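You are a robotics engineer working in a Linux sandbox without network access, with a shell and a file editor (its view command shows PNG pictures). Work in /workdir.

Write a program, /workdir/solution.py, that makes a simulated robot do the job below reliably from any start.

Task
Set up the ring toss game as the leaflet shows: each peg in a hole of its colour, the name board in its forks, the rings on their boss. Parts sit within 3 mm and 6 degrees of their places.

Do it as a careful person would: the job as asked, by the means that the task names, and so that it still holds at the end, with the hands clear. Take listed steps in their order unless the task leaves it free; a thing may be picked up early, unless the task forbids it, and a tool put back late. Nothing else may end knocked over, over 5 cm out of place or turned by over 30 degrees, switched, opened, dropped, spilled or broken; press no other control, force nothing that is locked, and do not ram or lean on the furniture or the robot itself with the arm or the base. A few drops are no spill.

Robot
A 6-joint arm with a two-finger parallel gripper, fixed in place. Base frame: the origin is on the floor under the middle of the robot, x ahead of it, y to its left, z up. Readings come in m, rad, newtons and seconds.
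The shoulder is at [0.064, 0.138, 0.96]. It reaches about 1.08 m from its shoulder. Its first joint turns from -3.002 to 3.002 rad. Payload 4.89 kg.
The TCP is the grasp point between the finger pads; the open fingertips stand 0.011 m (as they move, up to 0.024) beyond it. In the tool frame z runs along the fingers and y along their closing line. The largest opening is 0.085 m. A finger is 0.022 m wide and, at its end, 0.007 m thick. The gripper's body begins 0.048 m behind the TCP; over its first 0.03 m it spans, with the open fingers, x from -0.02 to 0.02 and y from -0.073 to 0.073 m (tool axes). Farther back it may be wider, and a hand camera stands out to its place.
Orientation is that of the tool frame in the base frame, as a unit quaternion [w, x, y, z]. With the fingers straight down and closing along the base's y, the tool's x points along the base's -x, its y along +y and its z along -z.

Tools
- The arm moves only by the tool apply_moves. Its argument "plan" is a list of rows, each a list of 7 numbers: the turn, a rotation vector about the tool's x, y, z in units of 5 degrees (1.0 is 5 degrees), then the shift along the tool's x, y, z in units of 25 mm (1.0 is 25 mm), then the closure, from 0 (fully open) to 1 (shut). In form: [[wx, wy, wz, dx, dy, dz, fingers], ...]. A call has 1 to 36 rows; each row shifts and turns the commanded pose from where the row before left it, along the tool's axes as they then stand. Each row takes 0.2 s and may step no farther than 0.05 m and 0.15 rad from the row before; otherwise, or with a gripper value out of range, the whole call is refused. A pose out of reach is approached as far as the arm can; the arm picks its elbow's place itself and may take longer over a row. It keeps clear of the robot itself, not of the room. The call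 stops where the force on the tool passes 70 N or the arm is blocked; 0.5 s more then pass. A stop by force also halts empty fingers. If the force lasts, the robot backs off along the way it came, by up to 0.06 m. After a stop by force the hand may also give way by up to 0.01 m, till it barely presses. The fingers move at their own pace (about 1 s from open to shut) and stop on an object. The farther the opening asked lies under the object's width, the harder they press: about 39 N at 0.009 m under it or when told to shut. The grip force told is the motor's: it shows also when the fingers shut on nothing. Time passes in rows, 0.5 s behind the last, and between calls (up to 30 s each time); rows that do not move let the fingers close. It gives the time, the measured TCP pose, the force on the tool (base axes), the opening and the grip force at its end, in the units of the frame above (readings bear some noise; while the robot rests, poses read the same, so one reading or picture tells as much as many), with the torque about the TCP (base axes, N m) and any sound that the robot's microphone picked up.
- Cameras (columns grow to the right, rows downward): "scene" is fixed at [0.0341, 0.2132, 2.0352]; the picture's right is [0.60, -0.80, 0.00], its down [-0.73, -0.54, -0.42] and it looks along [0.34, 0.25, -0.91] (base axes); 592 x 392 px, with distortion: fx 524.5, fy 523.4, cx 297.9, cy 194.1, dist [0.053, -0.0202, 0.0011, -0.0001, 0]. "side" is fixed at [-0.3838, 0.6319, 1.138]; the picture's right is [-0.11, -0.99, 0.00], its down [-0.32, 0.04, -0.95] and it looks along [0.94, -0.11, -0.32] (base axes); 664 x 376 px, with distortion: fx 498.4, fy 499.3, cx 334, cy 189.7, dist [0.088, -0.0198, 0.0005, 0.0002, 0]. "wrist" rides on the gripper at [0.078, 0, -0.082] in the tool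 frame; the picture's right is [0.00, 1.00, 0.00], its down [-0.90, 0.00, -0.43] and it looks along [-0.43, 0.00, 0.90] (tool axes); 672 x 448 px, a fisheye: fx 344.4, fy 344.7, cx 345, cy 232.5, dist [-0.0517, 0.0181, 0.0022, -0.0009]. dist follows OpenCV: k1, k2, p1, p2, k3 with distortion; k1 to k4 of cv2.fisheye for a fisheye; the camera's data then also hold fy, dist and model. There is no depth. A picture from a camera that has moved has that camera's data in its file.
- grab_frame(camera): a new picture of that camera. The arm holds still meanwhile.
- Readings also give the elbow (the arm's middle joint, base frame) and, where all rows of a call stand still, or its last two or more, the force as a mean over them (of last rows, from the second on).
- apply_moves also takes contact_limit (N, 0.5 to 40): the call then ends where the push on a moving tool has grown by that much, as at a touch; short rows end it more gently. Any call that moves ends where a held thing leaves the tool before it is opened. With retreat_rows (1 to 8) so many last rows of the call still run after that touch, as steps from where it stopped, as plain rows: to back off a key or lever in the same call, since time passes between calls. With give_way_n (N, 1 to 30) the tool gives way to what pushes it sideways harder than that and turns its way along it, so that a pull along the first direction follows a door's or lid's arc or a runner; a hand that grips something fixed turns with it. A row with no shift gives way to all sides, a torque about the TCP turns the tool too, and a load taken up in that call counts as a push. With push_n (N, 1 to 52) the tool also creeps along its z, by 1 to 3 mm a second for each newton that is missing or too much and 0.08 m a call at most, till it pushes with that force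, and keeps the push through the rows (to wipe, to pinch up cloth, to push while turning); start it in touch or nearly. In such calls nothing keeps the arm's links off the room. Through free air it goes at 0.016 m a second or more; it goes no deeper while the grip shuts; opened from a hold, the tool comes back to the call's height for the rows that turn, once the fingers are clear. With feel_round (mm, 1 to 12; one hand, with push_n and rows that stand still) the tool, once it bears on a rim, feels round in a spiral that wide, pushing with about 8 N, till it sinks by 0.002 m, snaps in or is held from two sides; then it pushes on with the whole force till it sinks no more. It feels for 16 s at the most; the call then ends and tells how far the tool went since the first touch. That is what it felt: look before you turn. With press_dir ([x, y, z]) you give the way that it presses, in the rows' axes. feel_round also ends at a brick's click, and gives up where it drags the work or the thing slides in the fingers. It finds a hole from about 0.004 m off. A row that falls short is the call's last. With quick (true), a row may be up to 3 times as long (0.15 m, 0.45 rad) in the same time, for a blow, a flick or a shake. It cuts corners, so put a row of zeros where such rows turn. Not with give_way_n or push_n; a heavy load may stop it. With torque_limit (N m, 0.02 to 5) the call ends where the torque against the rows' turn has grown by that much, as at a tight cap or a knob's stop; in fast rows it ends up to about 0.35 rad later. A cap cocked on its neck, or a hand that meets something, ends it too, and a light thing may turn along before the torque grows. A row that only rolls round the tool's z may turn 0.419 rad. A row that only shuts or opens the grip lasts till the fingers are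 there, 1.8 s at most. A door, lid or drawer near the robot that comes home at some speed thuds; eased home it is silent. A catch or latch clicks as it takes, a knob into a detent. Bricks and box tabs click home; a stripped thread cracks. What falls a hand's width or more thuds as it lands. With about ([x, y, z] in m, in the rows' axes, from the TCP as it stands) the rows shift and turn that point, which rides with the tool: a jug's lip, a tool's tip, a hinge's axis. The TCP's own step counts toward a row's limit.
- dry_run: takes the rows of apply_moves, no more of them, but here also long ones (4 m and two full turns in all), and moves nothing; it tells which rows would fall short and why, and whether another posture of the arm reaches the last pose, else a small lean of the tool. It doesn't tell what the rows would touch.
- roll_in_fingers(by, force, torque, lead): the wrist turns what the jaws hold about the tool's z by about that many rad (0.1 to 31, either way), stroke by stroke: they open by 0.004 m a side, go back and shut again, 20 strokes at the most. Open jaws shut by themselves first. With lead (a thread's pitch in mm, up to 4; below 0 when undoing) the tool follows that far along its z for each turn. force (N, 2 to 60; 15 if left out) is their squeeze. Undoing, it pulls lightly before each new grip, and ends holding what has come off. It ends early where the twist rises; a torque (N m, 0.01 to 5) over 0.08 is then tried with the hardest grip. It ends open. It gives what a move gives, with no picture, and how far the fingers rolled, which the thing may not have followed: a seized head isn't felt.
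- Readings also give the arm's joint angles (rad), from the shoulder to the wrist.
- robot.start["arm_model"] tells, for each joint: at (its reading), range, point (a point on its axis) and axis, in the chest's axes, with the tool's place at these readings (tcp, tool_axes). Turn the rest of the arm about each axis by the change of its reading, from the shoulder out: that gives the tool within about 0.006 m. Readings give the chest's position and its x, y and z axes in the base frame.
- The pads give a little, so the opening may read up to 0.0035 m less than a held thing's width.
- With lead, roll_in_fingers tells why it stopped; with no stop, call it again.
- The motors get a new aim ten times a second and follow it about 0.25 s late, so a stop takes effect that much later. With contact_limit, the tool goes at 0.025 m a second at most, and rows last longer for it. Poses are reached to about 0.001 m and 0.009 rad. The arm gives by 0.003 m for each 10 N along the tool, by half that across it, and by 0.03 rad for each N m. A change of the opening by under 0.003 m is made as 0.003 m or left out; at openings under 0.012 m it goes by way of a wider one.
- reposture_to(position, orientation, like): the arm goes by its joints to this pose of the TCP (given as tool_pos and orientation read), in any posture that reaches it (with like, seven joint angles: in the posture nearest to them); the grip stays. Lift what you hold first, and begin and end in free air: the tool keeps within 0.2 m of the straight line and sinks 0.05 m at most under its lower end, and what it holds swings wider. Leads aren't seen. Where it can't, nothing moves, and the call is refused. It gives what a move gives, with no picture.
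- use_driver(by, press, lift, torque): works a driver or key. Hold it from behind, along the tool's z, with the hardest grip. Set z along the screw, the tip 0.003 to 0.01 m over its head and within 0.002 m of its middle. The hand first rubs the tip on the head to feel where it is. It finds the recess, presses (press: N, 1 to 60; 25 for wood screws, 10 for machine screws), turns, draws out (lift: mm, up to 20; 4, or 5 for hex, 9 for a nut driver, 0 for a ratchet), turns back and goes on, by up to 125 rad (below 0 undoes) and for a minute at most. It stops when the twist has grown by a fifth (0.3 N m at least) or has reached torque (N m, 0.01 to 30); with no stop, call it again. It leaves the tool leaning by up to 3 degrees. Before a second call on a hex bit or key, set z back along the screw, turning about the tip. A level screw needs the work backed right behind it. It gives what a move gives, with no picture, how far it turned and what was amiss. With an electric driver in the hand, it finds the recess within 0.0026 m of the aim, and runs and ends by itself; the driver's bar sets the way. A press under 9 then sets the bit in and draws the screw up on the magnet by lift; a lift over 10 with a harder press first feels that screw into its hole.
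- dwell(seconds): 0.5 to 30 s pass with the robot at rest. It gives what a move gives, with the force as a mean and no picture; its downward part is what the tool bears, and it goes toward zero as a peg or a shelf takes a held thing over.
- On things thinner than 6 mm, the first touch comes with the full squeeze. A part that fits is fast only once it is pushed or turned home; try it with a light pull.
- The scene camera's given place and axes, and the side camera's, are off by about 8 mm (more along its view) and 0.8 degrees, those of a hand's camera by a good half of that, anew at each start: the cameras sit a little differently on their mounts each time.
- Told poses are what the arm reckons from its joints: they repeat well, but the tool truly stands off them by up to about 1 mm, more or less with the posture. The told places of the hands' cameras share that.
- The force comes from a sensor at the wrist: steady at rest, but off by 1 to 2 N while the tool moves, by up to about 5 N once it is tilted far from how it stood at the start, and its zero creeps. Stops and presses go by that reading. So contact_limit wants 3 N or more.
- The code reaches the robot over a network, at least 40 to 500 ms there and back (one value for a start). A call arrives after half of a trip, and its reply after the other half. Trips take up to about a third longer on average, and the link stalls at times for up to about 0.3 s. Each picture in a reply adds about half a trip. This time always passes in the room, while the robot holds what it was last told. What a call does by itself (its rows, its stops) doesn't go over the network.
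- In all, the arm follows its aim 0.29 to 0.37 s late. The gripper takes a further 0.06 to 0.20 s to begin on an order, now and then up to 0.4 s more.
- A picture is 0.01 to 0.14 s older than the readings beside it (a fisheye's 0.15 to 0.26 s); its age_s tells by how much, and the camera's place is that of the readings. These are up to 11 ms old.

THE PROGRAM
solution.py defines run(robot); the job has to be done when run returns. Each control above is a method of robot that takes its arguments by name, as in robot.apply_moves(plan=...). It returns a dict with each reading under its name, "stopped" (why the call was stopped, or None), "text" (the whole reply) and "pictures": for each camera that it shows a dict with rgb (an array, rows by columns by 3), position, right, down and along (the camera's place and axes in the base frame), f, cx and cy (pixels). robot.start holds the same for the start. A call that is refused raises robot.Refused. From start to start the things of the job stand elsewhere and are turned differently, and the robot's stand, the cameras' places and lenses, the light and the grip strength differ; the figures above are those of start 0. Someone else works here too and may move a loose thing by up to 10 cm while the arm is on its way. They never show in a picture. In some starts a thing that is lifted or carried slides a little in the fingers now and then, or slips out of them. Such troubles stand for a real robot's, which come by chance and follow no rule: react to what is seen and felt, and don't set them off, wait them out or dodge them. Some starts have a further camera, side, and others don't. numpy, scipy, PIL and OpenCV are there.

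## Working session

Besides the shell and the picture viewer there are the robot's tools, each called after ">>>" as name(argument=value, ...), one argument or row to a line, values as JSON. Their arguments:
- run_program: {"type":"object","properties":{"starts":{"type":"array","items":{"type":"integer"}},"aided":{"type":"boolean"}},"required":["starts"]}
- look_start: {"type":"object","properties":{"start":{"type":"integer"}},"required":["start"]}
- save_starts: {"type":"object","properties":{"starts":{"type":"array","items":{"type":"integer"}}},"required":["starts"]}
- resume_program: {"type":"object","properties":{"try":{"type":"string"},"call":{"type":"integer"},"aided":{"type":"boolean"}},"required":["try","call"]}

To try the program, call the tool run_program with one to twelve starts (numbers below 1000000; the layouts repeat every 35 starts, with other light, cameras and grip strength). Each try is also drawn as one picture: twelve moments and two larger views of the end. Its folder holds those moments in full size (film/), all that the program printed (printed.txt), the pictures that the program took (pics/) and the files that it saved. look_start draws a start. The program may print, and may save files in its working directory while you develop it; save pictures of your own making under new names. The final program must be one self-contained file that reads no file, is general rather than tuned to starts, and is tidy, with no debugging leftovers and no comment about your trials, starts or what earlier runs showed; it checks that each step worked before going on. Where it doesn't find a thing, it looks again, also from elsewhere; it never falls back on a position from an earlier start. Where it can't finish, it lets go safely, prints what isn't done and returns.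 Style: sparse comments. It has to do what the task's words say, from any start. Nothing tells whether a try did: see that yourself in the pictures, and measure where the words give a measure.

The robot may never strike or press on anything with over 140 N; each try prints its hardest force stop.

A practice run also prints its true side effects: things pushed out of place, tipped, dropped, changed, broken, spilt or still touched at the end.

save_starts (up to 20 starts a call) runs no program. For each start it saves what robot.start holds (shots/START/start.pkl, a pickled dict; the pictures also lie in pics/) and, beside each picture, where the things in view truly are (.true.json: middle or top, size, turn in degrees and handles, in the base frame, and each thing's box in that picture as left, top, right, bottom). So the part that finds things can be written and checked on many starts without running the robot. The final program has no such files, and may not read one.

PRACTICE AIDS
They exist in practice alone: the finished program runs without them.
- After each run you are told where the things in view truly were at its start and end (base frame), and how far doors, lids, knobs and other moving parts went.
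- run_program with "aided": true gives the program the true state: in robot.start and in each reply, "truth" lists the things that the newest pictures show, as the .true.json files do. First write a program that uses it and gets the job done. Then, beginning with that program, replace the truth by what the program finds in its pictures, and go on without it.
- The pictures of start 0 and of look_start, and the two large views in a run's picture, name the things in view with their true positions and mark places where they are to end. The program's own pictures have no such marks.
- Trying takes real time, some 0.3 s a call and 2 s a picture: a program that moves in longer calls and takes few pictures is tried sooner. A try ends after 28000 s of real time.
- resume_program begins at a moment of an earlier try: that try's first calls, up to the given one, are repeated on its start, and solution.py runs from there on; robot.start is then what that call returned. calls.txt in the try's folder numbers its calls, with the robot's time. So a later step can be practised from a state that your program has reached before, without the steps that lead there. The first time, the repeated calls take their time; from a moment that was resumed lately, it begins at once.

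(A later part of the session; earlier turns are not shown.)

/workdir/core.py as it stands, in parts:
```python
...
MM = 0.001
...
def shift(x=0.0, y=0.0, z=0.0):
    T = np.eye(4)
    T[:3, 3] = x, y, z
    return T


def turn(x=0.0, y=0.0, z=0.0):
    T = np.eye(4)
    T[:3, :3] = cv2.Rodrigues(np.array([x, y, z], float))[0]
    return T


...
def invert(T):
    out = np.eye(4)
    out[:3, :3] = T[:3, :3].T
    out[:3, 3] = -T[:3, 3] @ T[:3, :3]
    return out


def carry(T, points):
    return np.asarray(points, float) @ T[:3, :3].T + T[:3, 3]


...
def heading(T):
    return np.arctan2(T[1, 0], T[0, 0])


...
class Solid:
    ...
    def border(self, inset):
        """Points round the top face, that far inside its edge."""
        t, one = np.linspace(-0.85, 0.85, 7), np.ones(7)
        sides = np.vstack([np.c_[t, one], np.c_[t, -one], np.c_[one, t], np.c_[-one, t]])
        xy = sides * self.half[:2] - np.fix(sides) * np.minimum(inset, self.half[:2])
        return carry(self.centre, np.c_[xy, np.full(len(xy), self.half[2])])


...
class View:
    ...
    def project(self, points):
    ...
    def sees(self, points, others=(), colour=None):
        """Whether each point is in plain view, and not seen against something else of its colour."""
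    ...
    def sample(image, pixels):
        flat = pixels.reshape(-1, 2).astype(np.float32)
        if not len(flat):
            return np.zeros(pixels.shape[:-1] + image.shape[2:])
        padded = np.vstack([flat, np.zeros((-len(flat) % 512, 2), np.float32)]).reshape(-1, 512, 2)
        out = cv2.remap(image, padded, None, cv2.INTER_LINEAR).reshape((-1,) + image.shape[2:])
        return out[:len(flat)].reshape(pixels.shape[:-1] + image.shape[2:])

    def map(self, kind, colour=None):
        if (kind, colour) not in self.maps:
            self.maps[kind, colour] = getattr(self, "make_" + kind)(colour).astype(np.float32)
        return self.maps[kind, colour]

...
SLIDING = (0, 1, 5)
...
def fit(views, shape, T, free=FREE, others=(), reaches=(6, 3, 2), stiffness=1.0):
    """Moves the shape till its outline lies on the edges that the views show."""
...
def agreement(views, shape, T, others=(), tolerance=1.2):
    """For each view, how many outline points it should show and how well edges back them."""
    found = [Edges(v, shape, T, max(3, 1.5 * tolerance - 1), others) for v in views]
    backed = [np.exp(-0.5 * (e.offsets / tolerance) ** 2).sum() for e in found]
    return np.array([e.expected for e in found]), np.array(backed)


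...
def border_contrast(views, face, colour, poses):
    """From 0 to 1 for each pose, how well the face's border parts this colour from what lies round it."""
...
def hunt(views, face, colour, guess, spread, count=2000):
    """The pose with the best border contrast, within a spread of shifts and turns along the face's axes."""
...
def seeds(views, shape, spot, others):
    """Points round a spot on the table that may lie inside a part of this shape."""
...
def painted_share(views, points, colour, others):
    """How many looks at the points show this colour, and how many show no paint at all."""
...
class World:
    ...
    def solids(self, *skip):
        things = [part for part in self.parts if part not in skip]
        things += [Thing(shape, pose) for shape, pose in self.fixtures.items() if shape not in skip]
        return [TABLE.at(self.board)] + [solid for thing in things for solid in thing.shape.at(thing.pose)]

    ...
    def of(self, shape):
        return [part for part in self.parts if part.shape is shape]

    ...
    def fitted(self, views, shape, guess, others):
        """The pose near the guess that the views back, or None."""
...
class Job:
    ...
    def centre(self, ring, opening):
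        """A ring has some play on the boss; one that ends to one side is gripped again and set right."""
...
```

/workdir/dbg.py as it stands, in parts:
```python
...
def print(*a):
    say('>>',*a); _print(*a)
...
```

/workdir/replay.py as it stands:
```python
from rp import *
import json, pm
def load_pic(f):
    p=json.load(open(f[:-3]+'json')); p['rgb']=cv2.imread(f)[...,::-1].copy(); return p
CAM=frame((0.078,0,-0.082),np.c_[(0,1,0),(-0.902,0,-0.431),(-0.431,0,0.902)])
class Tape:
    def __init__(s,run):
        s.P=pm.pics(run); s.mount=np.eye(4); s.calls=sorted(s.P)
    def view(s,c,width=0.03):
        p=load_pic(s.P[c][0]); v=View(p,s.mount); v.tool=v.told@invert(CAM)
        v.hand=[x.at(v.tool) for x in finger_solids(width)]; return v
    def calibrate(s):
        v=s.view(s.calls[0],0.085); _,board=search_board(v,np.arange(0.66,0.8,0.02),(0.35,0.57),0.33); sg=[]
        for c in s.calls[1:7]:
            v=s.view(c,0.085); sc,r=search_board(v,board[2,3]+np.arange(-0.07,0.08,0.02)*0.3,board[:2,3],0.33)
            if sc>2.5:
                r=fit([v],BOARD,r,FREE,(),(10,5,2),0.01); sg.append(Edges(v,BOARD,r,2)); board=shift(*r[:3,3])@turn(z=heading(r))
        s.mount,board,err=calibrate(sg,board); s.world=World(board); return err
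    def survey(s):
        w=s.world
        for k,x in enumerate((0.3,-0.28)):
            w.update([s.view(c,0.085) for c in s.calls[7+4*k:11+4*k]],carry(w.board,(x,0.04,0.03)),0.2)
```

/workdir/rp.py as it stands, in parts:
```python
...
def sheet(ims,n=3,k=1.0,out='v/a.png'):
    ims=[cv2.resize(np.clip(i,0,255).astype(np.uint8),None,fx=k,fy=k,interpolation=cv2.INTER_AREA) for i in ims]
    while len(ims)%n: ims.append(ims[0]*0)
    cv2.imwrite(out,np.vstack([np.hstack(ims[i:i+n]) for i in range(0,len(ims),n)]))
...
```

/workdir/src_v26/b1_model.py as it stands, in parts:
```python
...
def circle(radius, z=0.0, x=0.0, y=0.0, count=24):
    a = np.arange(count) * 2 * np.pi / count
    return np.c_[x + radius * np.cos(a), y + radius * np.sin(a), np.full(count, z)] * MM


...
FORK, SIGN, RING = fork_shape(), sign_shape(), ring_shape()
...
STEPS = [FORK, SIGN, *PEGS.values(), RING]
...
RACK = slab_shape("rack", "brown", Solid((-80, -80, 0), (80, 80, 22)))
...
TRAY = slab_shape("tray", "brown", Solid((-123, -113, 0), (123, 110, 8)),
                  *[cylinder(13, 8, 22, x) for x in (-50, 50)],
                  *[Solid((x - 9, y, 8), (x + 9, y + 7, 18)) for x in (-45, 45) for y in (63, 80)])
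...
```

View /workdir/v/a.png

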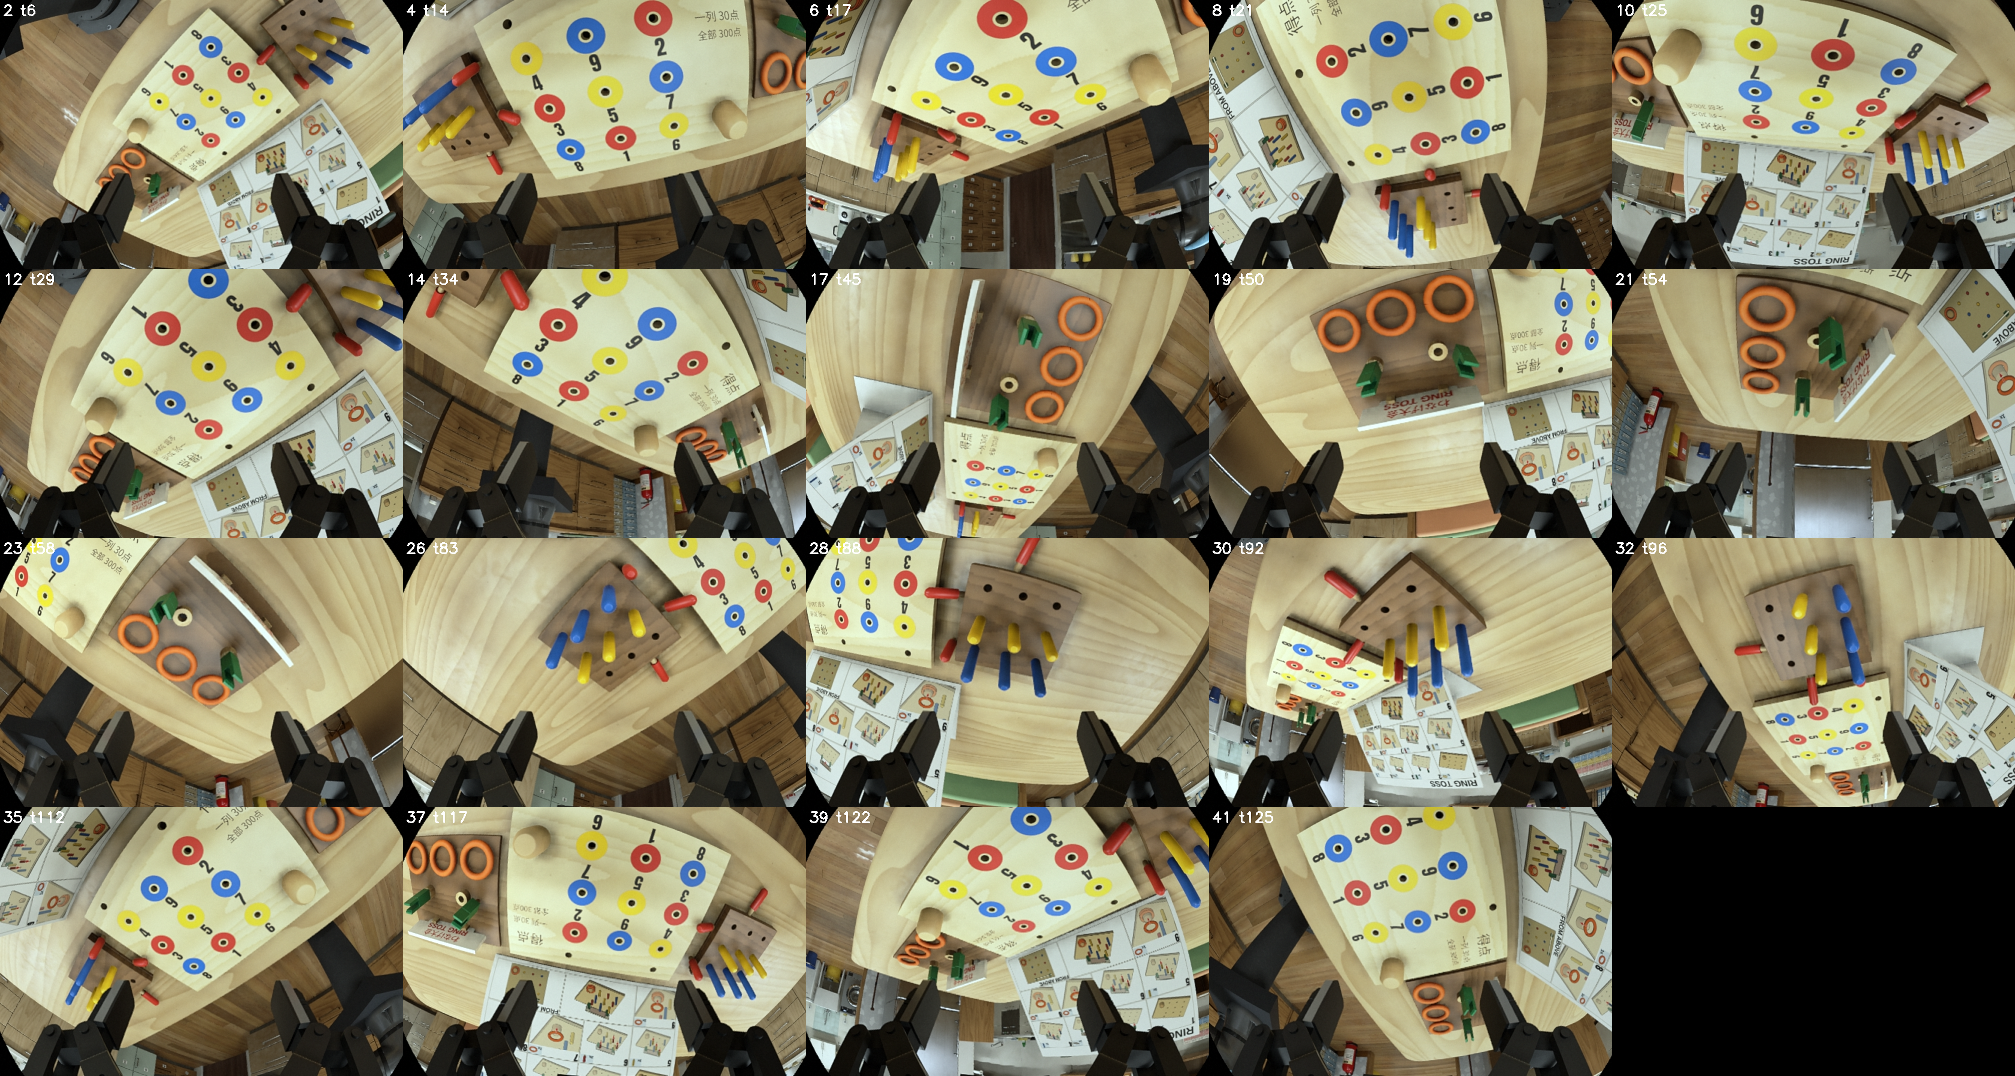

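```bash
cd /workdir && cat src/b2_view.py; sed -n '1,/^def painted_share/p' src/b4_find.py
```

```text
# ---------------------------------------------------------------- pictures

def ramp(x, a, b):
    return np.clip((x - a) / (b - a), 0, 1)


# hues (degrees), least saturation across them, most saturation, least value, channel mix for edges
PAINTS = {"red": ((-20, 14), (0.42, 0.55), 2, 0.1, (1, -1, 0)),
          "orange": ((15, 36), (0.66, 0.56), 2, 0.5, (1, -0.3, -0.7)),
          "yellow": ((33, 64), (0.74, 0.38), 2, 0.25, (0.3, 0.7, -1)),
          "green": ((62, 180), (0.36, 0.25, 0.15, 0.15, 0.25), 2, 0.07, (-1, 1, 0)),
          "blue": ((195, 255), (0.28, 0.28), 2, 0.08, (-1, 0, 1)),
          "white": ((-70, 310), (-1, -1), 0.25, 0.3, (-0.7, 0, 1)),
          "brown": ((12, 33), (0.2, 0.2), 0.72, 0.1, (0.5, -1, 0))}
VIVID = ("red", "orange", "yellow", "green", "blue")


class View:
    def __init__(self, picture, mount=None, hand=()):
        self.rgb = np.asarray(picture["rgb"], np.float32)
        self.told = frame(picture["position"], np.c_[picture["right"], picture["down"], picture["along"]])
        self.focal = np.array([picture["f"], picture.get("fy", picture["f"])])
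        self.middle = np.array([picture["cx"], picture["cy"]])
        self.k = np.r_[picture.get("dist", ()), np.zeros(5)]
        self.fisheye = picture.get("model") == "fisheye"
        self.hand = list(hand)
        self.maps = {}
        self.remount(np.eye(4) if mount is None else mount)

    def remount(self, mount):
        self.pose = self.told @ mount
        self.eye = self.pose[:3, 3]

    def seen_from(self, T):
        """The same picture with its camera given in the frame T, and nothing taken as hidden."""
        view = copy.copy(self)
        view.told, view.hand = invert(T) @ self.pose, []
        view.remount(np.eye(4))
        return view

    def project(self, points):
        q, k = (points - self.eye) @ self.pose[:3, :3], self.k
        r = np.hypot(q[..., 0], q[..., 1]) + 1e-12
        if self.fisheye:
            t = np.minimum(np.arctan2(r, q[..., 2]), 1.5)
            s = t * t
            xy = q[..., :2] * (t * (1 + s * (k[0] + s * (k[1] + s * (k[2] + s * k[3])))) / r)[..., None]
        else:
            depth = np.maximum(q[..., 2], r / 1.2)
            x, y = q[..., 0] / depth, q[..., 1] / depth
            s = x * x + y * y
            g = 1 + s * (k[0] + s * (k[1] + s * k[4]))
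            xy = np.stack([x * g + 2 * k[2] * x * y + k[3] * (s + 2 * x * x),
                           y * g + k[2] * (s + 2 * y * y) + 2 * k[3] * x * y], -1)
        return xy * self.focal + self.middle

    def rays(self, pixels):
        xy = (np.asarray(pixels, float) - self.middle) / self.focal
        if self.fisheye:
            xy = cv2.fisheye.undistortPoints(xy[:, None], np.eye(3), self.k[:4])
        else:
            xy = cv2.undistortPoints(xy[:, None], np.eye(3), self.k[:5])
        return unit(np.c_[xy[:, 0], np.ones(len(xy))]) @ self.pose[:3, :3].T

    def inside(self, pixels, border=4):
        height, width = self.rgb.shape[:2]
        u, v = pixels[..., 0], pixels[..., 1]
        ok = (u > border) & (v > border) & (u < width - 1 - border) & (v < height - 1 - border)
        return ok & (np.linalg.norm((pixels - self.middle) / self.focal, axis=-1) < 0.93)

    def sees(self, points, others=(), colour=None):
        """Whether each point is in plain view, and not seen against something else of its colour."""
        ok = self.inside(self.project(points))
        depths = np.linalg.norm(points - self.eye, axis=1)
        rays = (points - self.eye) / depths[:, None]
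        for solids, margin in ((self.hand, 1.5 * MM), (others, -0.5 * MM)):
            for solid in solids:
                middle = solid.centre[:3, 3] - self.eye
                near = ok & (middle @ middle - (rays @ middle) ** 2 < (solid.radius + 3 * MM) ** 2)
                if near.any():
                    alike = colour is not None and solid.colour == colour
                    entry = solid.entry(self.eye, rays[near], 1.5 * MM if alike else margin)
                    ok[near] = np.isinf(entry) if alike else entry > depths[near]
        return ok

    @staticmethod
    def sample(image, pixels):
        flat = pixels.reshape(-1, 2).astype(np.float32)
        if not len(flat):
            return np.zeros(pixels.shape[:-1] + image.shape[2:])
        padded = np.vstack([flat, np.zeros((-len(flat) % 512, 2), np.float32)]).reshape(-1, 512, 2)
        out = cv2.remap(image, padded, None, cv2.INTER_LINEAR).reshape((-1,) + image.shape[2:])
        return out[:len(flat)].reshape(pixels.shape[:-1] + image.shape[2:])

    def map(self, kind, colour=None):
        if (kind, colour) not in self.maps:
            self.maps[kind, colour] = getattr(self, "make_" + kind)(colour).astype(np.float32)
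        return self.maps[kind, colour]

    def make_hsv(self, _):
        return cv2.cvtColor(cv2.GaussianBlur(self.rgb, (0, 0), 0.7) / 255, cv2.COLOR_RGB2HSV)

    def make_paint(self, colour):
        """From 0 to 1, how surely each pixel has this colour."""
        hue, saturation, value = cv2.split(self.map("hsv"))
        (low, high), least, most, darkest, _ = PAINTS[colour]
        hue = (hue + 60) % 360 - 60
        palest = np.interp(hue, np.linspace(low, high, len(least)), least)
        vividness = np.minimum(saturation - palest, most - saturation)
        return (ramp(np.minimum(hue - low, high - hue), -2.5, 2.5) * ramp(vividness, -0.06, 0.06)
                * ramp(value, 0.75 * darkest, 1.25 * darkest))

    def make_contrast(self, colour):
        return cv2.GaussianBlur(self.rgb @ np.array(PAINTS[colour][4], np.float32), (0, 0), 0.6)

    def make_patch(self, colour):
        """The pixels of this colour, with highlights, print and the forks' dark slots filled in."""
        mask = (self.map("paint", colour) > 0.5).astype(np.uint8)
        narrow, wide = (cv2.morphologyEx(mask, cv2.MORPH_CLOSE, np.ones((size, size)))
                        for size in ({"green": 15, "white": 9}.get(colour, 3), 9))
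        return narrow | wide & (self.map("hsv")[..., 2] > 0.7)

    def make_depth(self, colour):
        """How many pixels deep each pixel lies in a patch of this colour."""
        return cv2.distanceTransform(self.map("patch", colour).astype(np.uint8), cv2.DIST_L2, 5)

    def make_painted(self, _):
        return cv2.dilate(np.max([self.map("paint", colour) for colour in VIVID], 0), np.ones((3, 3)))


# ---------------------------------------------------------------- finding the rack, tray, leaflet and name board

def border_contrast(views, face, colour, poses):
    """From 0 to 1 for each pose, how well the face's border parts this colour from what lies round it."""
    inside, outside = (np.einsum("nij,pj->npi", poses[:, :3, :3], np.vstack([face.border(d * MM) for d in insets]))
                       + poses[:, None, :3, 3] for insets in ((3, 9), (-6, -16)))
    total, count = np.zeros(len(poses)), np.full(len(poses), 0.5 * inside.shape[1] * len(views))
    for view in views:
        a, b = view.project(inside), view.project(outside)
        seen = view.sees(inside.reshape(-1, 3)).reshape(a.shape[:2]) & view.inside(b)
        seen &= view.sample(view.map("painted"), b) < 0.5
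        step = view.sample(view.map("contrast", colour), a) - view.sample(view.map("contrast", colour), b)
        total += (seen * np.clip(step / 15, 0, 1) * view.sample(view.map("paint", colour), a)).sum(1)
        count += seen.sum(1)
    return total / count


def hunt(views, face, colour, guess, spread, count=2000):
    """The pose with the best border contrast, within a spread of shifts and turns along the face's axes."""
    random, spread, middle = np.random.default_rng(0), np.array(spread, float), guess @ face.centre

    def moved(motions):
        steps = np.tile(np.eye(4), (len(motions), 1, 1))
        steps[:, :3, :3], steps[:, :3, 3] = Rotation.from_rotvec(motions[:, 3:]).as_matrix(), motions[:, :3]
        return middle @ steps @ invert(face.centre)

    motions = random.uniform(-1, 1, (count, 6)) * spread
    for scale in (0.2, 0.1, 0.06, 0.035, 0.02, 0.01):
        best = motions[np.argsort(-border_contrast(views, face, colour, moved(motions)))[:25]]
        motions = np.vstack([best, np.repeat(best, 12, 0) + random.normal(size=(300, 6)) * spread * scale])
    return moved(best)[0]


def print_share(views, T, others):
    """How much of the name board's face shows the red of its lettering, in the view that shows most."""
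    shares = [0.0]
    for view in views:
        side = np.sign(carry(invert(T), view.eye)[1])
        points = carry(T, np.array(list(itertools.product(range(-60, 61, 3), [4 * side], range(15, 54, 3)))) * MM)
        seen = view.sees(points, others)
        if seen.sum() > 100 and side * unit(view.eye - points.mean(0)) @ T[:3, 1] > 0.15:
            rgb = view.sample(view.rgb, view.project(points[seen]))
            shares.append(np.mean(rgb @ (1, -2, 1) > 0.07 * rgb.sum(1) + 5))
    return max(shares)


def sign_contrast(views, T):
    return border_contrast(views, aspect(SIGN, T, T[:3, 3] + UP).face, "white", T[None])[0]


def best_sign(views, guess, table, others):
    """The name board's pose near the guess, whether it stands, hangs askew or has toppled."""
    level = shift(*carry(guess, (0, 0, 0.03))[:2], table) @ turn(z=heading(guess))
    side, top = SIGN_SIDES[0].face, SIGN.core[0]
    standing = hunt(views, SIGN.face, "white", lift(level, 0.03), (0.1, 0.06, 0.035, 0, 0.4, 0.2), 8000)
    lying = hunt(views, side, "white", lift(level, 0.02) @ invert(side.centre), (0.1, 0.07, 0.02, 0.8, 0.2, 0.4), 8000)
    ways = []
    for T in (guess, standing, lying, lying @ side.centre @ turn(z=np.pi) @ invert(side.centre)):
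        T = fit(views, SIGN, T, FREE, others, (8, 5, 3, 2))
        if abs(T[2, 2]) > 0.7:
            T = T @ turn(z=np.pi * (T[:3, 0] @ guess[:3, 0] < 0))
            pitch = -np.arcsin(T[2, 0]) * (abs(T[2, 0]) > 0.04)
            T = shift(*carry(T, top)) @ turn(z=heading(T)) @ turn(y=pitch) @ shift(*-top)
            T = fit(views, SIGN, T, UPRIGHT, others, (3, 2))
        ways.append(T)
    return max(ways, key=lambda T: quality(views, SIGN, T, others) + sign_contrast(views, T))


# ---------------------------------------------------------------- finding pegs, forks and rings

def solidity(views, shape, points, others):
    """From 0 to 1, how well each point fits the inside of such a part in all views."""
    yes, count = np.zeros(len(points)), np.full(len(points), 0.7)
    for view in views:
        pixels = view.project(points)
        radius = shape.girth * view.focal[0] / np.linalg.norm(points - view.eye, axis=1)
        depth = np.minimum(view.sample(view.map("depth", shape.colour), pixels) / (0.8 * radius), 1)
        covered = (depth == 0) & (view.sample(view.map("painted"), pixels) > 0.5)
        tells = view.sees(points, others, shape.colour) & ~covered
        yes += tells * depth
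        count += tells * np.where(depth > 0, 1, 2)
    return yes / count


def seeds(views, shape, spot, others):
    """Points round a spot on the table that may lie inside a part of this shape."""
    points = [np.zeros((0, 3))]
    heights = spot[2] + np.arange(shape.girth, 0.1, 3 * MM)
    for view in views:
        depth = view.map("depth", shape.colour)
        v, u = np.nonzero((depth > 2) & (depth >= cv2.dilate(depth, np.ones((3, 3))) - 0.6))
        if len(u):
            rays = view.rays(np.c_[u, v][::len(u) // 1200 + 1])
            rays = rays[rays[:, 2] < -0.35]
            points.append((view.eye + rays * ((heights[:, None] - view.eye[2]) / rays[:, 2])[..., None]).reshape(-1, 3))
    points = np.vstack(points)
    points = points[np.linalg.norm((points - spot)[:, :2], axis=1) < 0.2]
    points = points[np.unique(np.rint(points / (3 * MM)), axis=0, return_index=True)[1]]
    rating = solidity(views, shape, points, others)
    order = np.argsort(-rating)[:2000]
    return points[order[rating[order] > 0.4]]


def attitudes(shape):
    around = np.radians(np.arange(0, 360, 15))
    if shape is RING:
        return [turn(z=a) @ turn(x=x, y=y) for a in around for x, y in ((0, 0), (0.35, 0), (-0.35, 0), (0, 0.35))]
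    return [np.eye(4)] + [turn(z=a) @ turn(y=np.radians(t)) for t in (20, 40, 55, 72, 90) for a in around]


def guesses(views, shape, spot, others):
    """Rough poses of parts that the views show and the others don't explain, the likeliest first."""
    points, turns = seeds(views, shape, spot, others), attitudes(shape)
    if not len(points):
        return
    cores = points[:, None, None] + [carry(R, shape.core - shape.core[0]) for R in turns]
    keys = np.rint(cores.reshape(-1, 3) / (2 * MM)).astype(np.int64) @ (1, 1 << 20, 1 << 40)
    cells, index = np.unique(keys, return_index=True, return_inverse=True)[1:]
    values = solidity(views, shape, cores.reshape(-1, 3)[cells], others)[index].reshape(cores.shape[:3])
    rating = (2 * values.mean(2) + values.min(2)) / 3 * (cores[..., 2].min(2) > spot[2] + 2 * MM)
    rating[:, 0] *= 1.08
    while rating.max() > 0.25:
        i, j = np.unravel_index(rating.argmax(), rating.shape)
        T = shift(*points[i]) @ turns[j] @ shift(*-shape.core[0])
        yield T
        rating[(shape.solids[0].at(T).gap(cores.reshape(-1, 3)).reshape(values.shape) < 3 * MM).all(2)] = 0


def tenon_evidence(views, shape, T, others):
    """How clearly the views show both sides of a tenon of bare wood where this pose has it."""
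    total, count = 0.25, 1.0
    axis = carry(T, [(0, 0, z * MM) for z in (2, 4, 6, 8)])
    for view in views:
        if view.sees(axis, others + shape.at(T)[:1]).all():
            side = unit(np.cross(T[:3, 2], axis[1] - view.eye))
            pixels = view.project(axis[:, None] + np.array([-8, -7, -3, -2, 2, 3, 7, 8])[:, None] * MM * side)
            grey = np.log(view.sample(view.rgb, pixels).mean((0, 2)) + 10)
            out_a, in_a, in_b, out_b = grey.reshape(4, 2).mean(1)
            bare = 1 - view.sample(view.map("paint", shape.colour), pixels[:, 2:6]).mean()
            total += bare ** 2 * np.clip(min(abs(in_a - out_a), abs(in_b - out_b)) / 0.15, 0, 1)
            count += 1
    return total / count


def slot_evidence(views, T, others):
    """How much the fork's slot differs from both prongs beside it."""
    total, count = 0.0, 1.0
    for view, side in itertools.product(views, (1, -1)):
        points = carry(T, np.array(list(itertools.product([10 * side], (0, -8, 8), (56, 61, 66)))) * MM)
        facing = side * unit(view.eye - points[1]) @ T[:3, 0]
        if facing > 0.2 and view.sees(points, others).all():
            slot, *prongs = np.log(view.sample(view.rgb, view.project(points)).reshape(3, 3, 3).mean(1) + 10)
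            total += facing * np.clip(np.abs(prongs - slot).max(1).min() / 0.3, 0, 1)
            count += facing
    return total / count


def merit(views, shape, T, others):
    value = quality(views, shape, T, others, 0.6)
    if not shape.length:
        return value
    tenon = tenon_evidence(views, shape, T, others) if lean(T) > 0.5 else 0.5
    if shape is FORK:
        return value + 0.4 * tenon + 0.3 * slot_evidence(views, T, others)
    return value + 0.2 * tenon + 0.1 * T[2, 2]


def flipped(shape, T):
    return T @ shift(z=TENON + shape.length) @ turn(x=np.pi)


def squared(shape, T):
    """The pose set on end or lying level where it nearly is; a round part's y-axis is made level."""
    pivot, axis = shape.core.mean(0) * (0, 0, 1), T[:3, 2]
    if abs(axis[2]) > np.cos(0.09):
        return shift(*carry(T, pivot)) @ turn(z=heading(T)) @ turn(x=np.pi * (axis[2] < 0)) @ shift(*-pivot)
    flat = abs(axis[2]) < 0.12
    axis = unit(axis * (1, 1, not flat))
    y = unit(np.cross(UP, axis))
    out = frame(carry(T, pivot), np.c_[np.cross(y, axis), y, axis]) @ shift(*-pivot)
    if shape is FORK:
        roll = heading(invert(out) @ T)
        out = out @ turn(z=roll - wrap(roll, np.pi / 2) * (flat or abs(wrap(roll, np.pi / 2)) < 0.15))
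    return out


def refine(views, shape, T, others):
    for reaches in ((6, 3), (3,)):
        T = squared(shape, fit(views, shape, T, FREE, others, reaches))
    return fit(views, shape, T, UPRIGHT, others, (2,))


def best_variant(views, shape, T, others):
    """Tries the ways round that look alike from afar."""
    ways = [T]
    if shape is FORK or shape.length and lean(T) > 0.5:
        ways.append(flipped(shape, T))
    if shape.length and 0.09 < lean(T) < 0.8:
        ways.append(shift(*carry(T, shape.core[0]) - shape.core[0]))
    if shape is FORK:
        count = 4 if abs(T[2, 2]) > 0.7 else 2
        ways = [way @ turn(z=i * np.pi / count) for way in ways for i in range(count)]
    ways = [refine(views, shape, way, others) for way in ways]
    return max(ways, key=lambda way: merit(views, shape, way, others))


def across_disc(views, shape, centre, others):
    """The pose of a peg that lies across a disc of its own colour, going by the paint round the disc, or None."""
    cells = np.array(list(itertools.product(range(-60, 61), range(-60, 61), [0]))) * MM
    points = cells + centre + shape.girth * UP
    votes = np.zeros(len(points))
    for view in views:
        painted = view.sample(view.map("patch", shape.colour), view.project(points))
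        votes += view.sees(points, others, shape.colour) * (2 * painted - 1) / len(views)
    ways = []
    for yaw in np.arange(24) * np.pi / 24:
        T = turn(z=yaw) @ turn(y=np.pi / 2) @ shift(*-shape.core[0])
        footprint = (shape.solids[0].at(T).gap(cells) < -MM).reshape(121, 121)
        area = cv2.filter2D(votes.reshape(121, 121), -1, footprint * 1.0, borderType=cv2.BORDER_CONSTANT).ravel()
        area *= np.linalg.norm(cells, axis=1) < 25 * MM
        if area.max() > 8:
            T = shift(*points[area.argmax()]) @ T
            ways += [fit(views, shape, way, SLIDING, others, (4, 3, 2)) for way in (T, flipped(shape, T))]
    best = max(ways, key=lambda way: merit(views, shape, way, others), default=None)
    return best if ways and quality(views, shape, best, others) > 0.4 else None


def painted_share(views, points, colour, others):
```

```bash
cd /workdir && export OMP_NUM_THREADS=1 && sed -n '/^def ring_shape/,/^FORK, SIGN/p' src/b1_model.py; cat > t79.py <<'E'
from replay import *
t=Tape('043_start1068'); print('cal',t.calibrate()); t.survey(); w=t.world
print([len(w.of(s)) for s in STEPS],[k.name for k in w.located], w.table)
vs=[t.view(c,0.085) for c in t.calls[7:11]]
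oth=w.solids(*w.of(RING))
for x,y in ((0.505,0.382),(0.564,0.323),(0.622,0.265)):
    T=shift(x,y,0.734)@shift(*-RING.solids[0].centre[:3,3]*(0,0,1))
    T=fit(vs,RING,T,(0,1,2),oth,(6,3,2))
    hs=np.vstack([v.sample(v.map('hsv'),v.project(carry(T,RING.core))) for v in vs])
    print(np.round(T[:3,3],4),'hsv',np.percentile(hs,[10,50,90],axis=0).round(2).tolist(),[np.round(a) for a in agreement(vs,RING,T,oth)],painted_share(vs,carry(T,RING.core),'orange',oth), w.fitted(vs,RING,T,oth) is not None)
print(len(seeds(vs,RING,np.r_[carry(w.board,(0.3,0.04,0))[:2],w.table],oth)))
ims=[]
for v in vs[:3]: ims+= [v.rgb[...,::-1], np.dstack([v.map('paint','orange')]*3)*255]
sheet(ims,2,0.8)
E
python t79.py
```

```text
def ring_shape():
    def tube(angles):
        return np.vstack([circle(29.5 + 6 * np.cos(a), 6 + 6 * np.sin(a), count=40) for a in angles])

    shape = Shape("ring", [cylinder(35, 0, 12, colour="orange")], [("orange", tube(np.linspace(-1.2, 1.2, 7)))],
                  circle(29.5, 6, count=10) / MM, 6, [(*BOSS, z) for z in (24, 36, 48)])
    shape.skin = tube(np.arange(8) * np.pi / 4)
    return shape


def slab_shape(name, colour, slab, *others):
    return Shape(name, [slab, *others], [(colour, slab.corners())])


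PEGS = {colour: peg_shape(colour, length) for colour, length in (("blue", 94), ("yellow", 79), ("red", 64))}
FORK, SIGN, RING = fork_shape(), sign_shape(), ring_shape()
cal 0.3617896601681986
[0, 1, 0, 0, 3, 0] ['leaflet'] 0.7201084134804019
[0.5044 0.3814 0.7284] hsv [[23.88, 0.68, 0.77], [25.39, 0.71, 0.85], [26.92, 0.74, 0.92]] [array([64, 86, 91, 71]), array([62., 81., 85., 68.])] (np.float32(40.0), np.float32(0.0)) False
[0.5632 0.3227 0.7285] hsv [[23.12, 0.67, 0.74], [24.26, 0.71, 0.84], [26.95, 0.74, 0.89]] [array([74, 86, 70, 68]), array([72., 79., 57., 64.])] (np.float32(40.0), np.float32(0.0)) False
[0.622  0.2639 0.7284] hsv [[22.45, 0.66, 0.68], [24.37, 0.7, 0.84], [26.77, 0.74, 0.88]] [array([80, 77, 55, 60]), array([77., 72., 41., 48.])] (np.float32(39.0), np.float32(0.0)) False
2000
```

View /workdir/v/a.png

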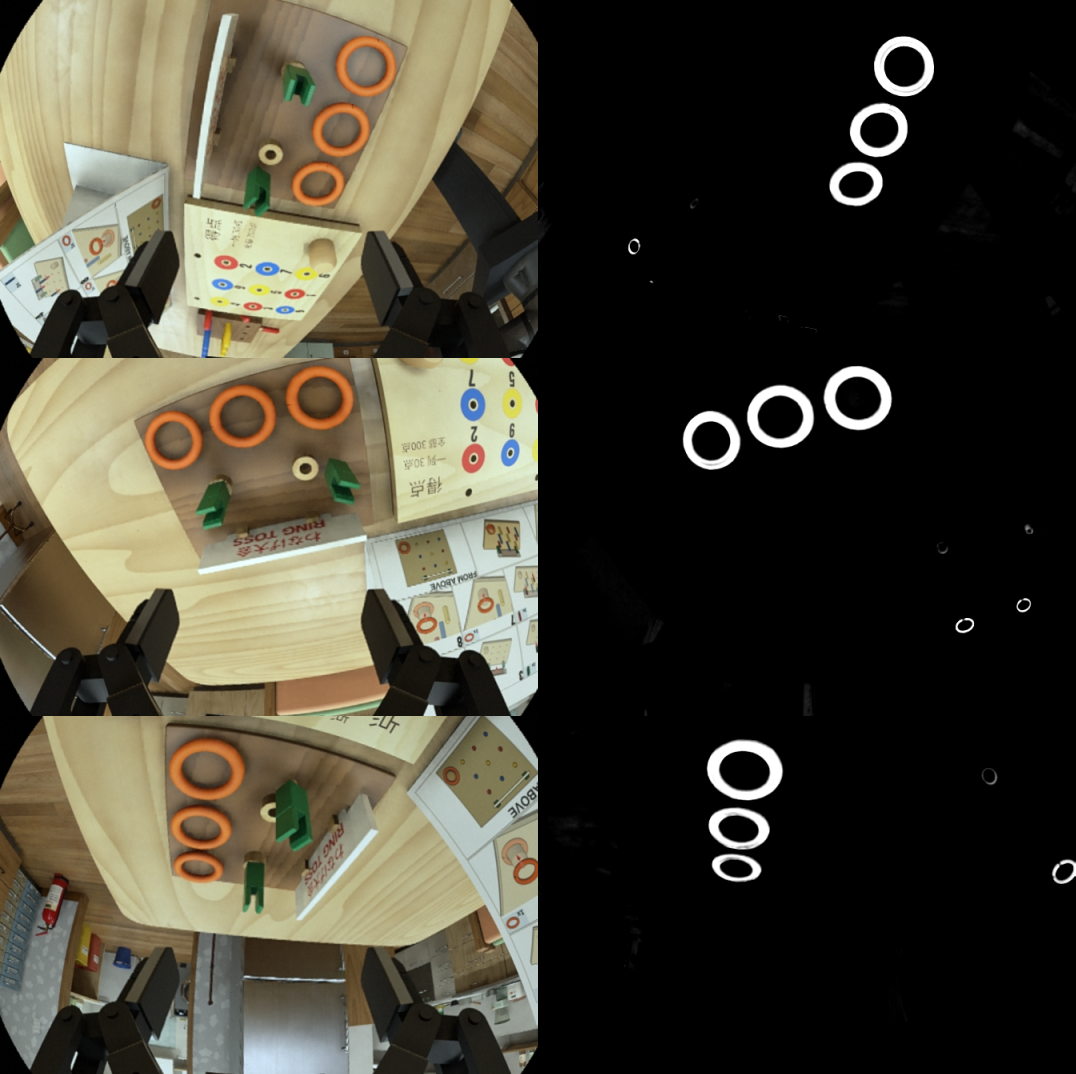

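```bash
cd /workdir && export OMP_NUM_THREADS=1 && sed -n '/^FORK, SIGN/,$p' src/b1_model.py; cat > t80.py <<'E'
from replay import *
import glob,os
def probe(run,show=False):
    t=Tape(run); t.calibrate(); w=t.world; out=[]; ims=[]
    for k,(shape,x) in enumerate(((TRAY,0.3),(RACK,-0.28))):
        vs=[t.view(c,0.085) for c in t.calls[7+4*k:11+4*k]]; spot=carry(w.board,(x,0.04,0.03))
        face=shape.solids[0]; others=w.solids(shape)[1:]
        guess=shift(*spot[:2],w.table)@turn(z=heading(w.board))
        T=hunt(vs,face,shape.colour,guess,(0.13,0.13,0,0,0,0.35)); bc=border_contrast(vs,face,shape.colour,T[None])[0]
        T=fit(vs,shape,T,SLIDING,others,(8,4,2))
        e,b=agreement(vs,shape,T,others,2.5); yes,no=painted_share(vs,carry(T,face.border(7*MM)),shape.colour,others)
        P=carry(T,face.border(7*MM)); hs=np.vstack([v.sample(v.map('hsv'),v.project(P[v.sees(P)])) for v in vs])
        out.append('%s at %s bc %.2f edge %.2f paint %.2f hsv %s'%(shape.name,np.round(carry(invert(w.board),T[:3,3])[:2]*1000),bc,(b.sum()+20)/(e.sum()+50),(yes+2)/(yes+no+4),np.percentile(hs[:,:2],[15,50,85],axis=0).T.round(2).tolist()))
        for v in vs[:2]:
            im=np.ascontiguousarray(v.rgb[...,::-1]).astype(np.uint8)
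            for p in v.project(carry(T,face.border(0))): cv2.circle(im,tuple(np.rint(p).astype(int)),2,(255,0,255),-1)
            ims+=[im,np.dstack([v.map('paint','brown')]*3)*255]
    print(run,' | '.join(out),flush=True)
    if show: sheet(ims,4,0.7)
probe('043_start1068',True)
for r in ('043_start1067','043_start1066','042_start1047','042_start1051','042_start1053'): probe(r)
E
python t80.py
```

```text
FORK, SIGN, RING = fork_shape(), sign_shape(), ring_shape()
SIGN_SIDES = [sign_side(-1), sign_side(1)]
STEPS = [FORK, SIGN, *PEGS.values(), RING]

BOARD = Shape("board",
              [Solid((-160, -135, 0), (160, 135, 24)), cylinder(21, 24, 60, *BOSS), cylinder(15, 60, 68, *BOSS),
               *[cylinder(21, 23, 24, x, y, colour) for colour, x, y in HOLES]],
              [(colour, circle(21, 24, x, y, 40)) for colour, x, y in HOLES])
RACK = slab_shape("rack", "brown", Solid((-80, -80, 0), (80, 80, 22)))
RACK_HOLES = poses(itertools.product((-50, 0, 50), (-50, 0, 50), [8]))
TRAY = slab_shape("tray", "brown", Solid((-123, -113, 0), (123, 110, 8)),
                  *[cylinder(13, 8, 22, x) for x in (-50, 50)],
                  *[Solid((x - 9, y, 8), (x + 9, y + 7, 18)) for x in (-45, 45) for y in (63, 80)])
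CLIPS = shift(0, 75 * MM, 8 * MM)
LEAFLET = slab_shape("leaflet", "white", Solid((-210, 0, -1), (210, 297, 0), colour="white").at(turn(x=np.pi / 3)),
                     Solid((-210, 0, 0), (210, 180, 1)))
BEHIND_BOARD = shift(y=183 * MM)
TABLE = Solid((-900, -500, -60), (900, 700, 0))


# ---------------------------------------------------------------- the hand (tool frame)

HEADROOM = 0.115
LENS = np.array([0.078, 0.0, -0.082])
PAD_MIDDLE = 5 * MM
HAND_BODY = [Solid((-20, -42, -90), (20, 42, -48)), cylinder(42, -190, -62), Solid((35, -22, -125), (104, 22, -66))]


def finger_reach(opening):
    """How far the fingertips stand beyond the TCP."""
    return np.sqrt(0.057 ** 2 - (opening / 2 - 0.005) ** 2) - 0.0325


def finger_solids(opening):
    """Tip, pad and the three links behind them, for both fingers."""
    h, tip = opening / 2 / MM, finger_reach(opening) / MM
    joint, knuckle = np.array([0, h + 25.7, tip - 51]), np.array([0, min(55.5 + 0.3 * h, 62.5), -63 - 0.57 * h])
    link = joint - knuckle
    along = shift(*knuckle * MM) @ turn(x=np.arctan2(-link[1], link[2]))
    one = [Solid((-11, h, tip - 10), (11, h + 7.5, tip)), Solid((-11, h, tip - 38), (11, h + 11.5, tip - 10)),
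           Solid((-18, h, -50), (18, h + 34, tip - 38)), Solid((-14, -12, 0), (14, 7, np.linalg.norm(link))).at(along),
           Solid((-14, 30, -95), (14, knuckle[1] + 7, knuckle[2]))]
    return [solid.at(turn(z=a)) for solid in one for a in (0, np.pi)]


@functools.cache
def hand_skin(opening):
    solids = finger_solids(opening) + HAND_BODY
    steps = [4, 4, 6, 6] + [10] * 6 + [12] * 3
    return np.vstack([solid.surface(step * MM) for solid, step in zip(solids, steps)])


043_start1068 tray at [310.  31.] bc 0.21 edge 0.25 paint 0.31 hsv [[25.88, 34.36, 35.72], [0.25, 0.38, 0.64]] | rack at [-283.   34.] bc 0.06 edge 0.08 paint 0.03 hsv [[34.2, 35.02, 36.26], [0.27, 0.36, 0.46]]
043_start1067 tray at [318.  40.] bc 0.48 edge 0.67 paint 0.90 hsv [[22.68, 28.09, 30.11], [0.34, 0.45, 0.66]] | rack at [-275.   24.] bc 0.34 edge 0.56 paint 0.96 hsv [[26.66, 28.52, 41.84], [0.33, 0.43, 0.58]]
043_start1066 tray at [319.  39.] bc 0.48 edge 0.68 paint 0.88 hsv [[24.58, 28.64, 30.85], [0.29, 0.39, 0.63]] | rack at [-275.   25.] bc 0.38 edge 0.65 paint 0.96 hsv [[28.79, 29.92, 33.0], [0.32, 0.4, 0.47]]
042_start1047 tray at [314.  62.] bc 0.47 edge 0.66 paint 0.87 hsv [[23.92, 28.57, 30.64], [0.25, 0.38, 0.61]] | rack at [-280.   53.] bc 0.36 edge 0.55 paint 0.87 hsv [[23.3, 28.49, 35.0], [0.24, 0.36, 0.47]]
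042_start1051 tray at [314.  31.] bc 0.53 edge 0.70 paint 0.88 hsv [[23.88, 27.15, 30.02], [0.28, 0.4, 0.6]] | rack at [-280.   35.] bc 0.43 edge 0.60 paint 0.98 hsv [[25.67, 27.16, 28.41], [0.3, 0.39, 0.46]]
042_start1053 tray at [324.  97.] bc 0.44 edge 0.64 paint 0.90 hsv [[21.14, 25.13, 30.09], [0.22, 0.42, 0.6]] | rack at [-269.   58.] bc 0.37 edge 0.58 paint 0.97 hsv [[23.41, 25.48, 31.62], [0.32, 0.44, 0.52]]
```

View /workdir/v/a.png

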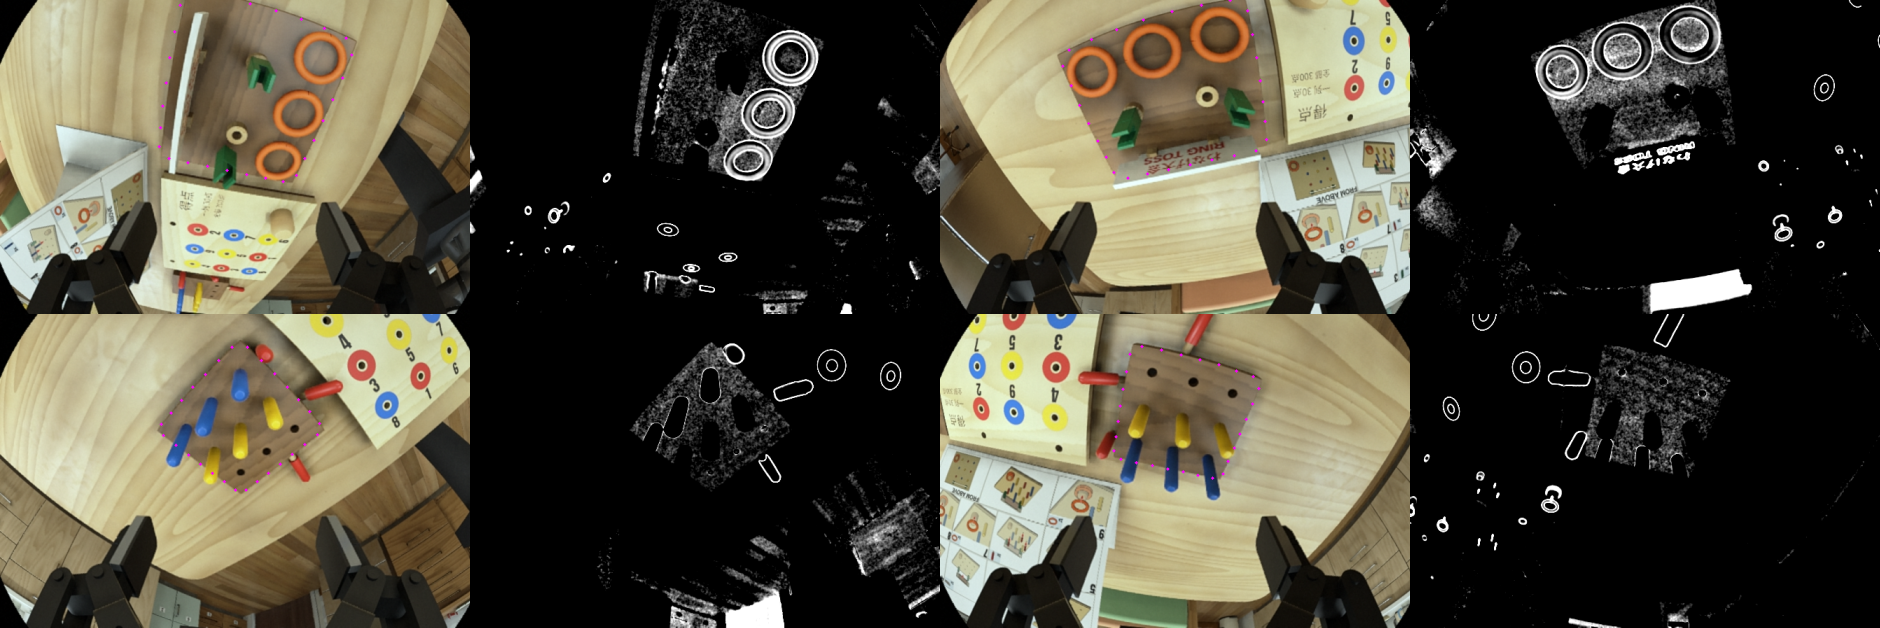

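```bash
cd /workdir && export OMP_NUM_THREADS=1 && cat > t81.py <<'E'
from replay import *
import glob,os,pickle
out={}
for run in sorted(os.path.basename(d) for p in sys.argv[2:] for d in glob.glob('runs/'+p)):
    t=Tape(run); t.calibrate(); w=t.world; rec={}
    grid=carry(w.board,np.array(list(itertools.product(range(-150,151,10),range(-125,126,10),[24])))*MM)
    vs=[t.view(c,0.085) for c in t.calls[1:7]]
    rec['board']=[v.sample(v.rgb,v.project(grid[v.sees(grid)])) for v in vs]
    rec['mount'],rec['pose']=t.mount,w.board
    for k,(shape,x) in enumerate(((TRAY,0.3),(RACK,-0.28))):
        vs=[t.view(c,0.085) for c in t.calls[7+4*k:11+4*k]]; spot=carry(w.board,(x,0.04,0.03))
        face=shape.solids[0]
        T=hunt(vs,face,shape.colour,shift(*spot[:2],w.table)@turn(z=heading(w.board)),(0.13,0.13,0,0,0,0.35))
        for name,d in ((shape.name,9),('table'+shape.name,-14)):
            P=carry(T,face.border(d*MM)); rec[name]=np.vstack([v.sample(v.rgb,v.project(P[v.sees(P)])) for v in vs])
    out[run]=rec
pickle.dump(out,open(sys.argv[1],'wb'))
E
(timeout 570 python t81.py c1.pkl '043_*' '042_*' '037_*' & timeout 570 python t81.py c2.pkl '028_*' '026_*' '025_*'; wait); ls -la c1.pkl c2.pkl
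```

```text
-rw-r--r-- 1 agent agent 2128317 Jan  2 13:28 c1.pkl
-rw-r--r-- 1 agent agent 2135238 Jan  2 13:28 c2.pkl
```

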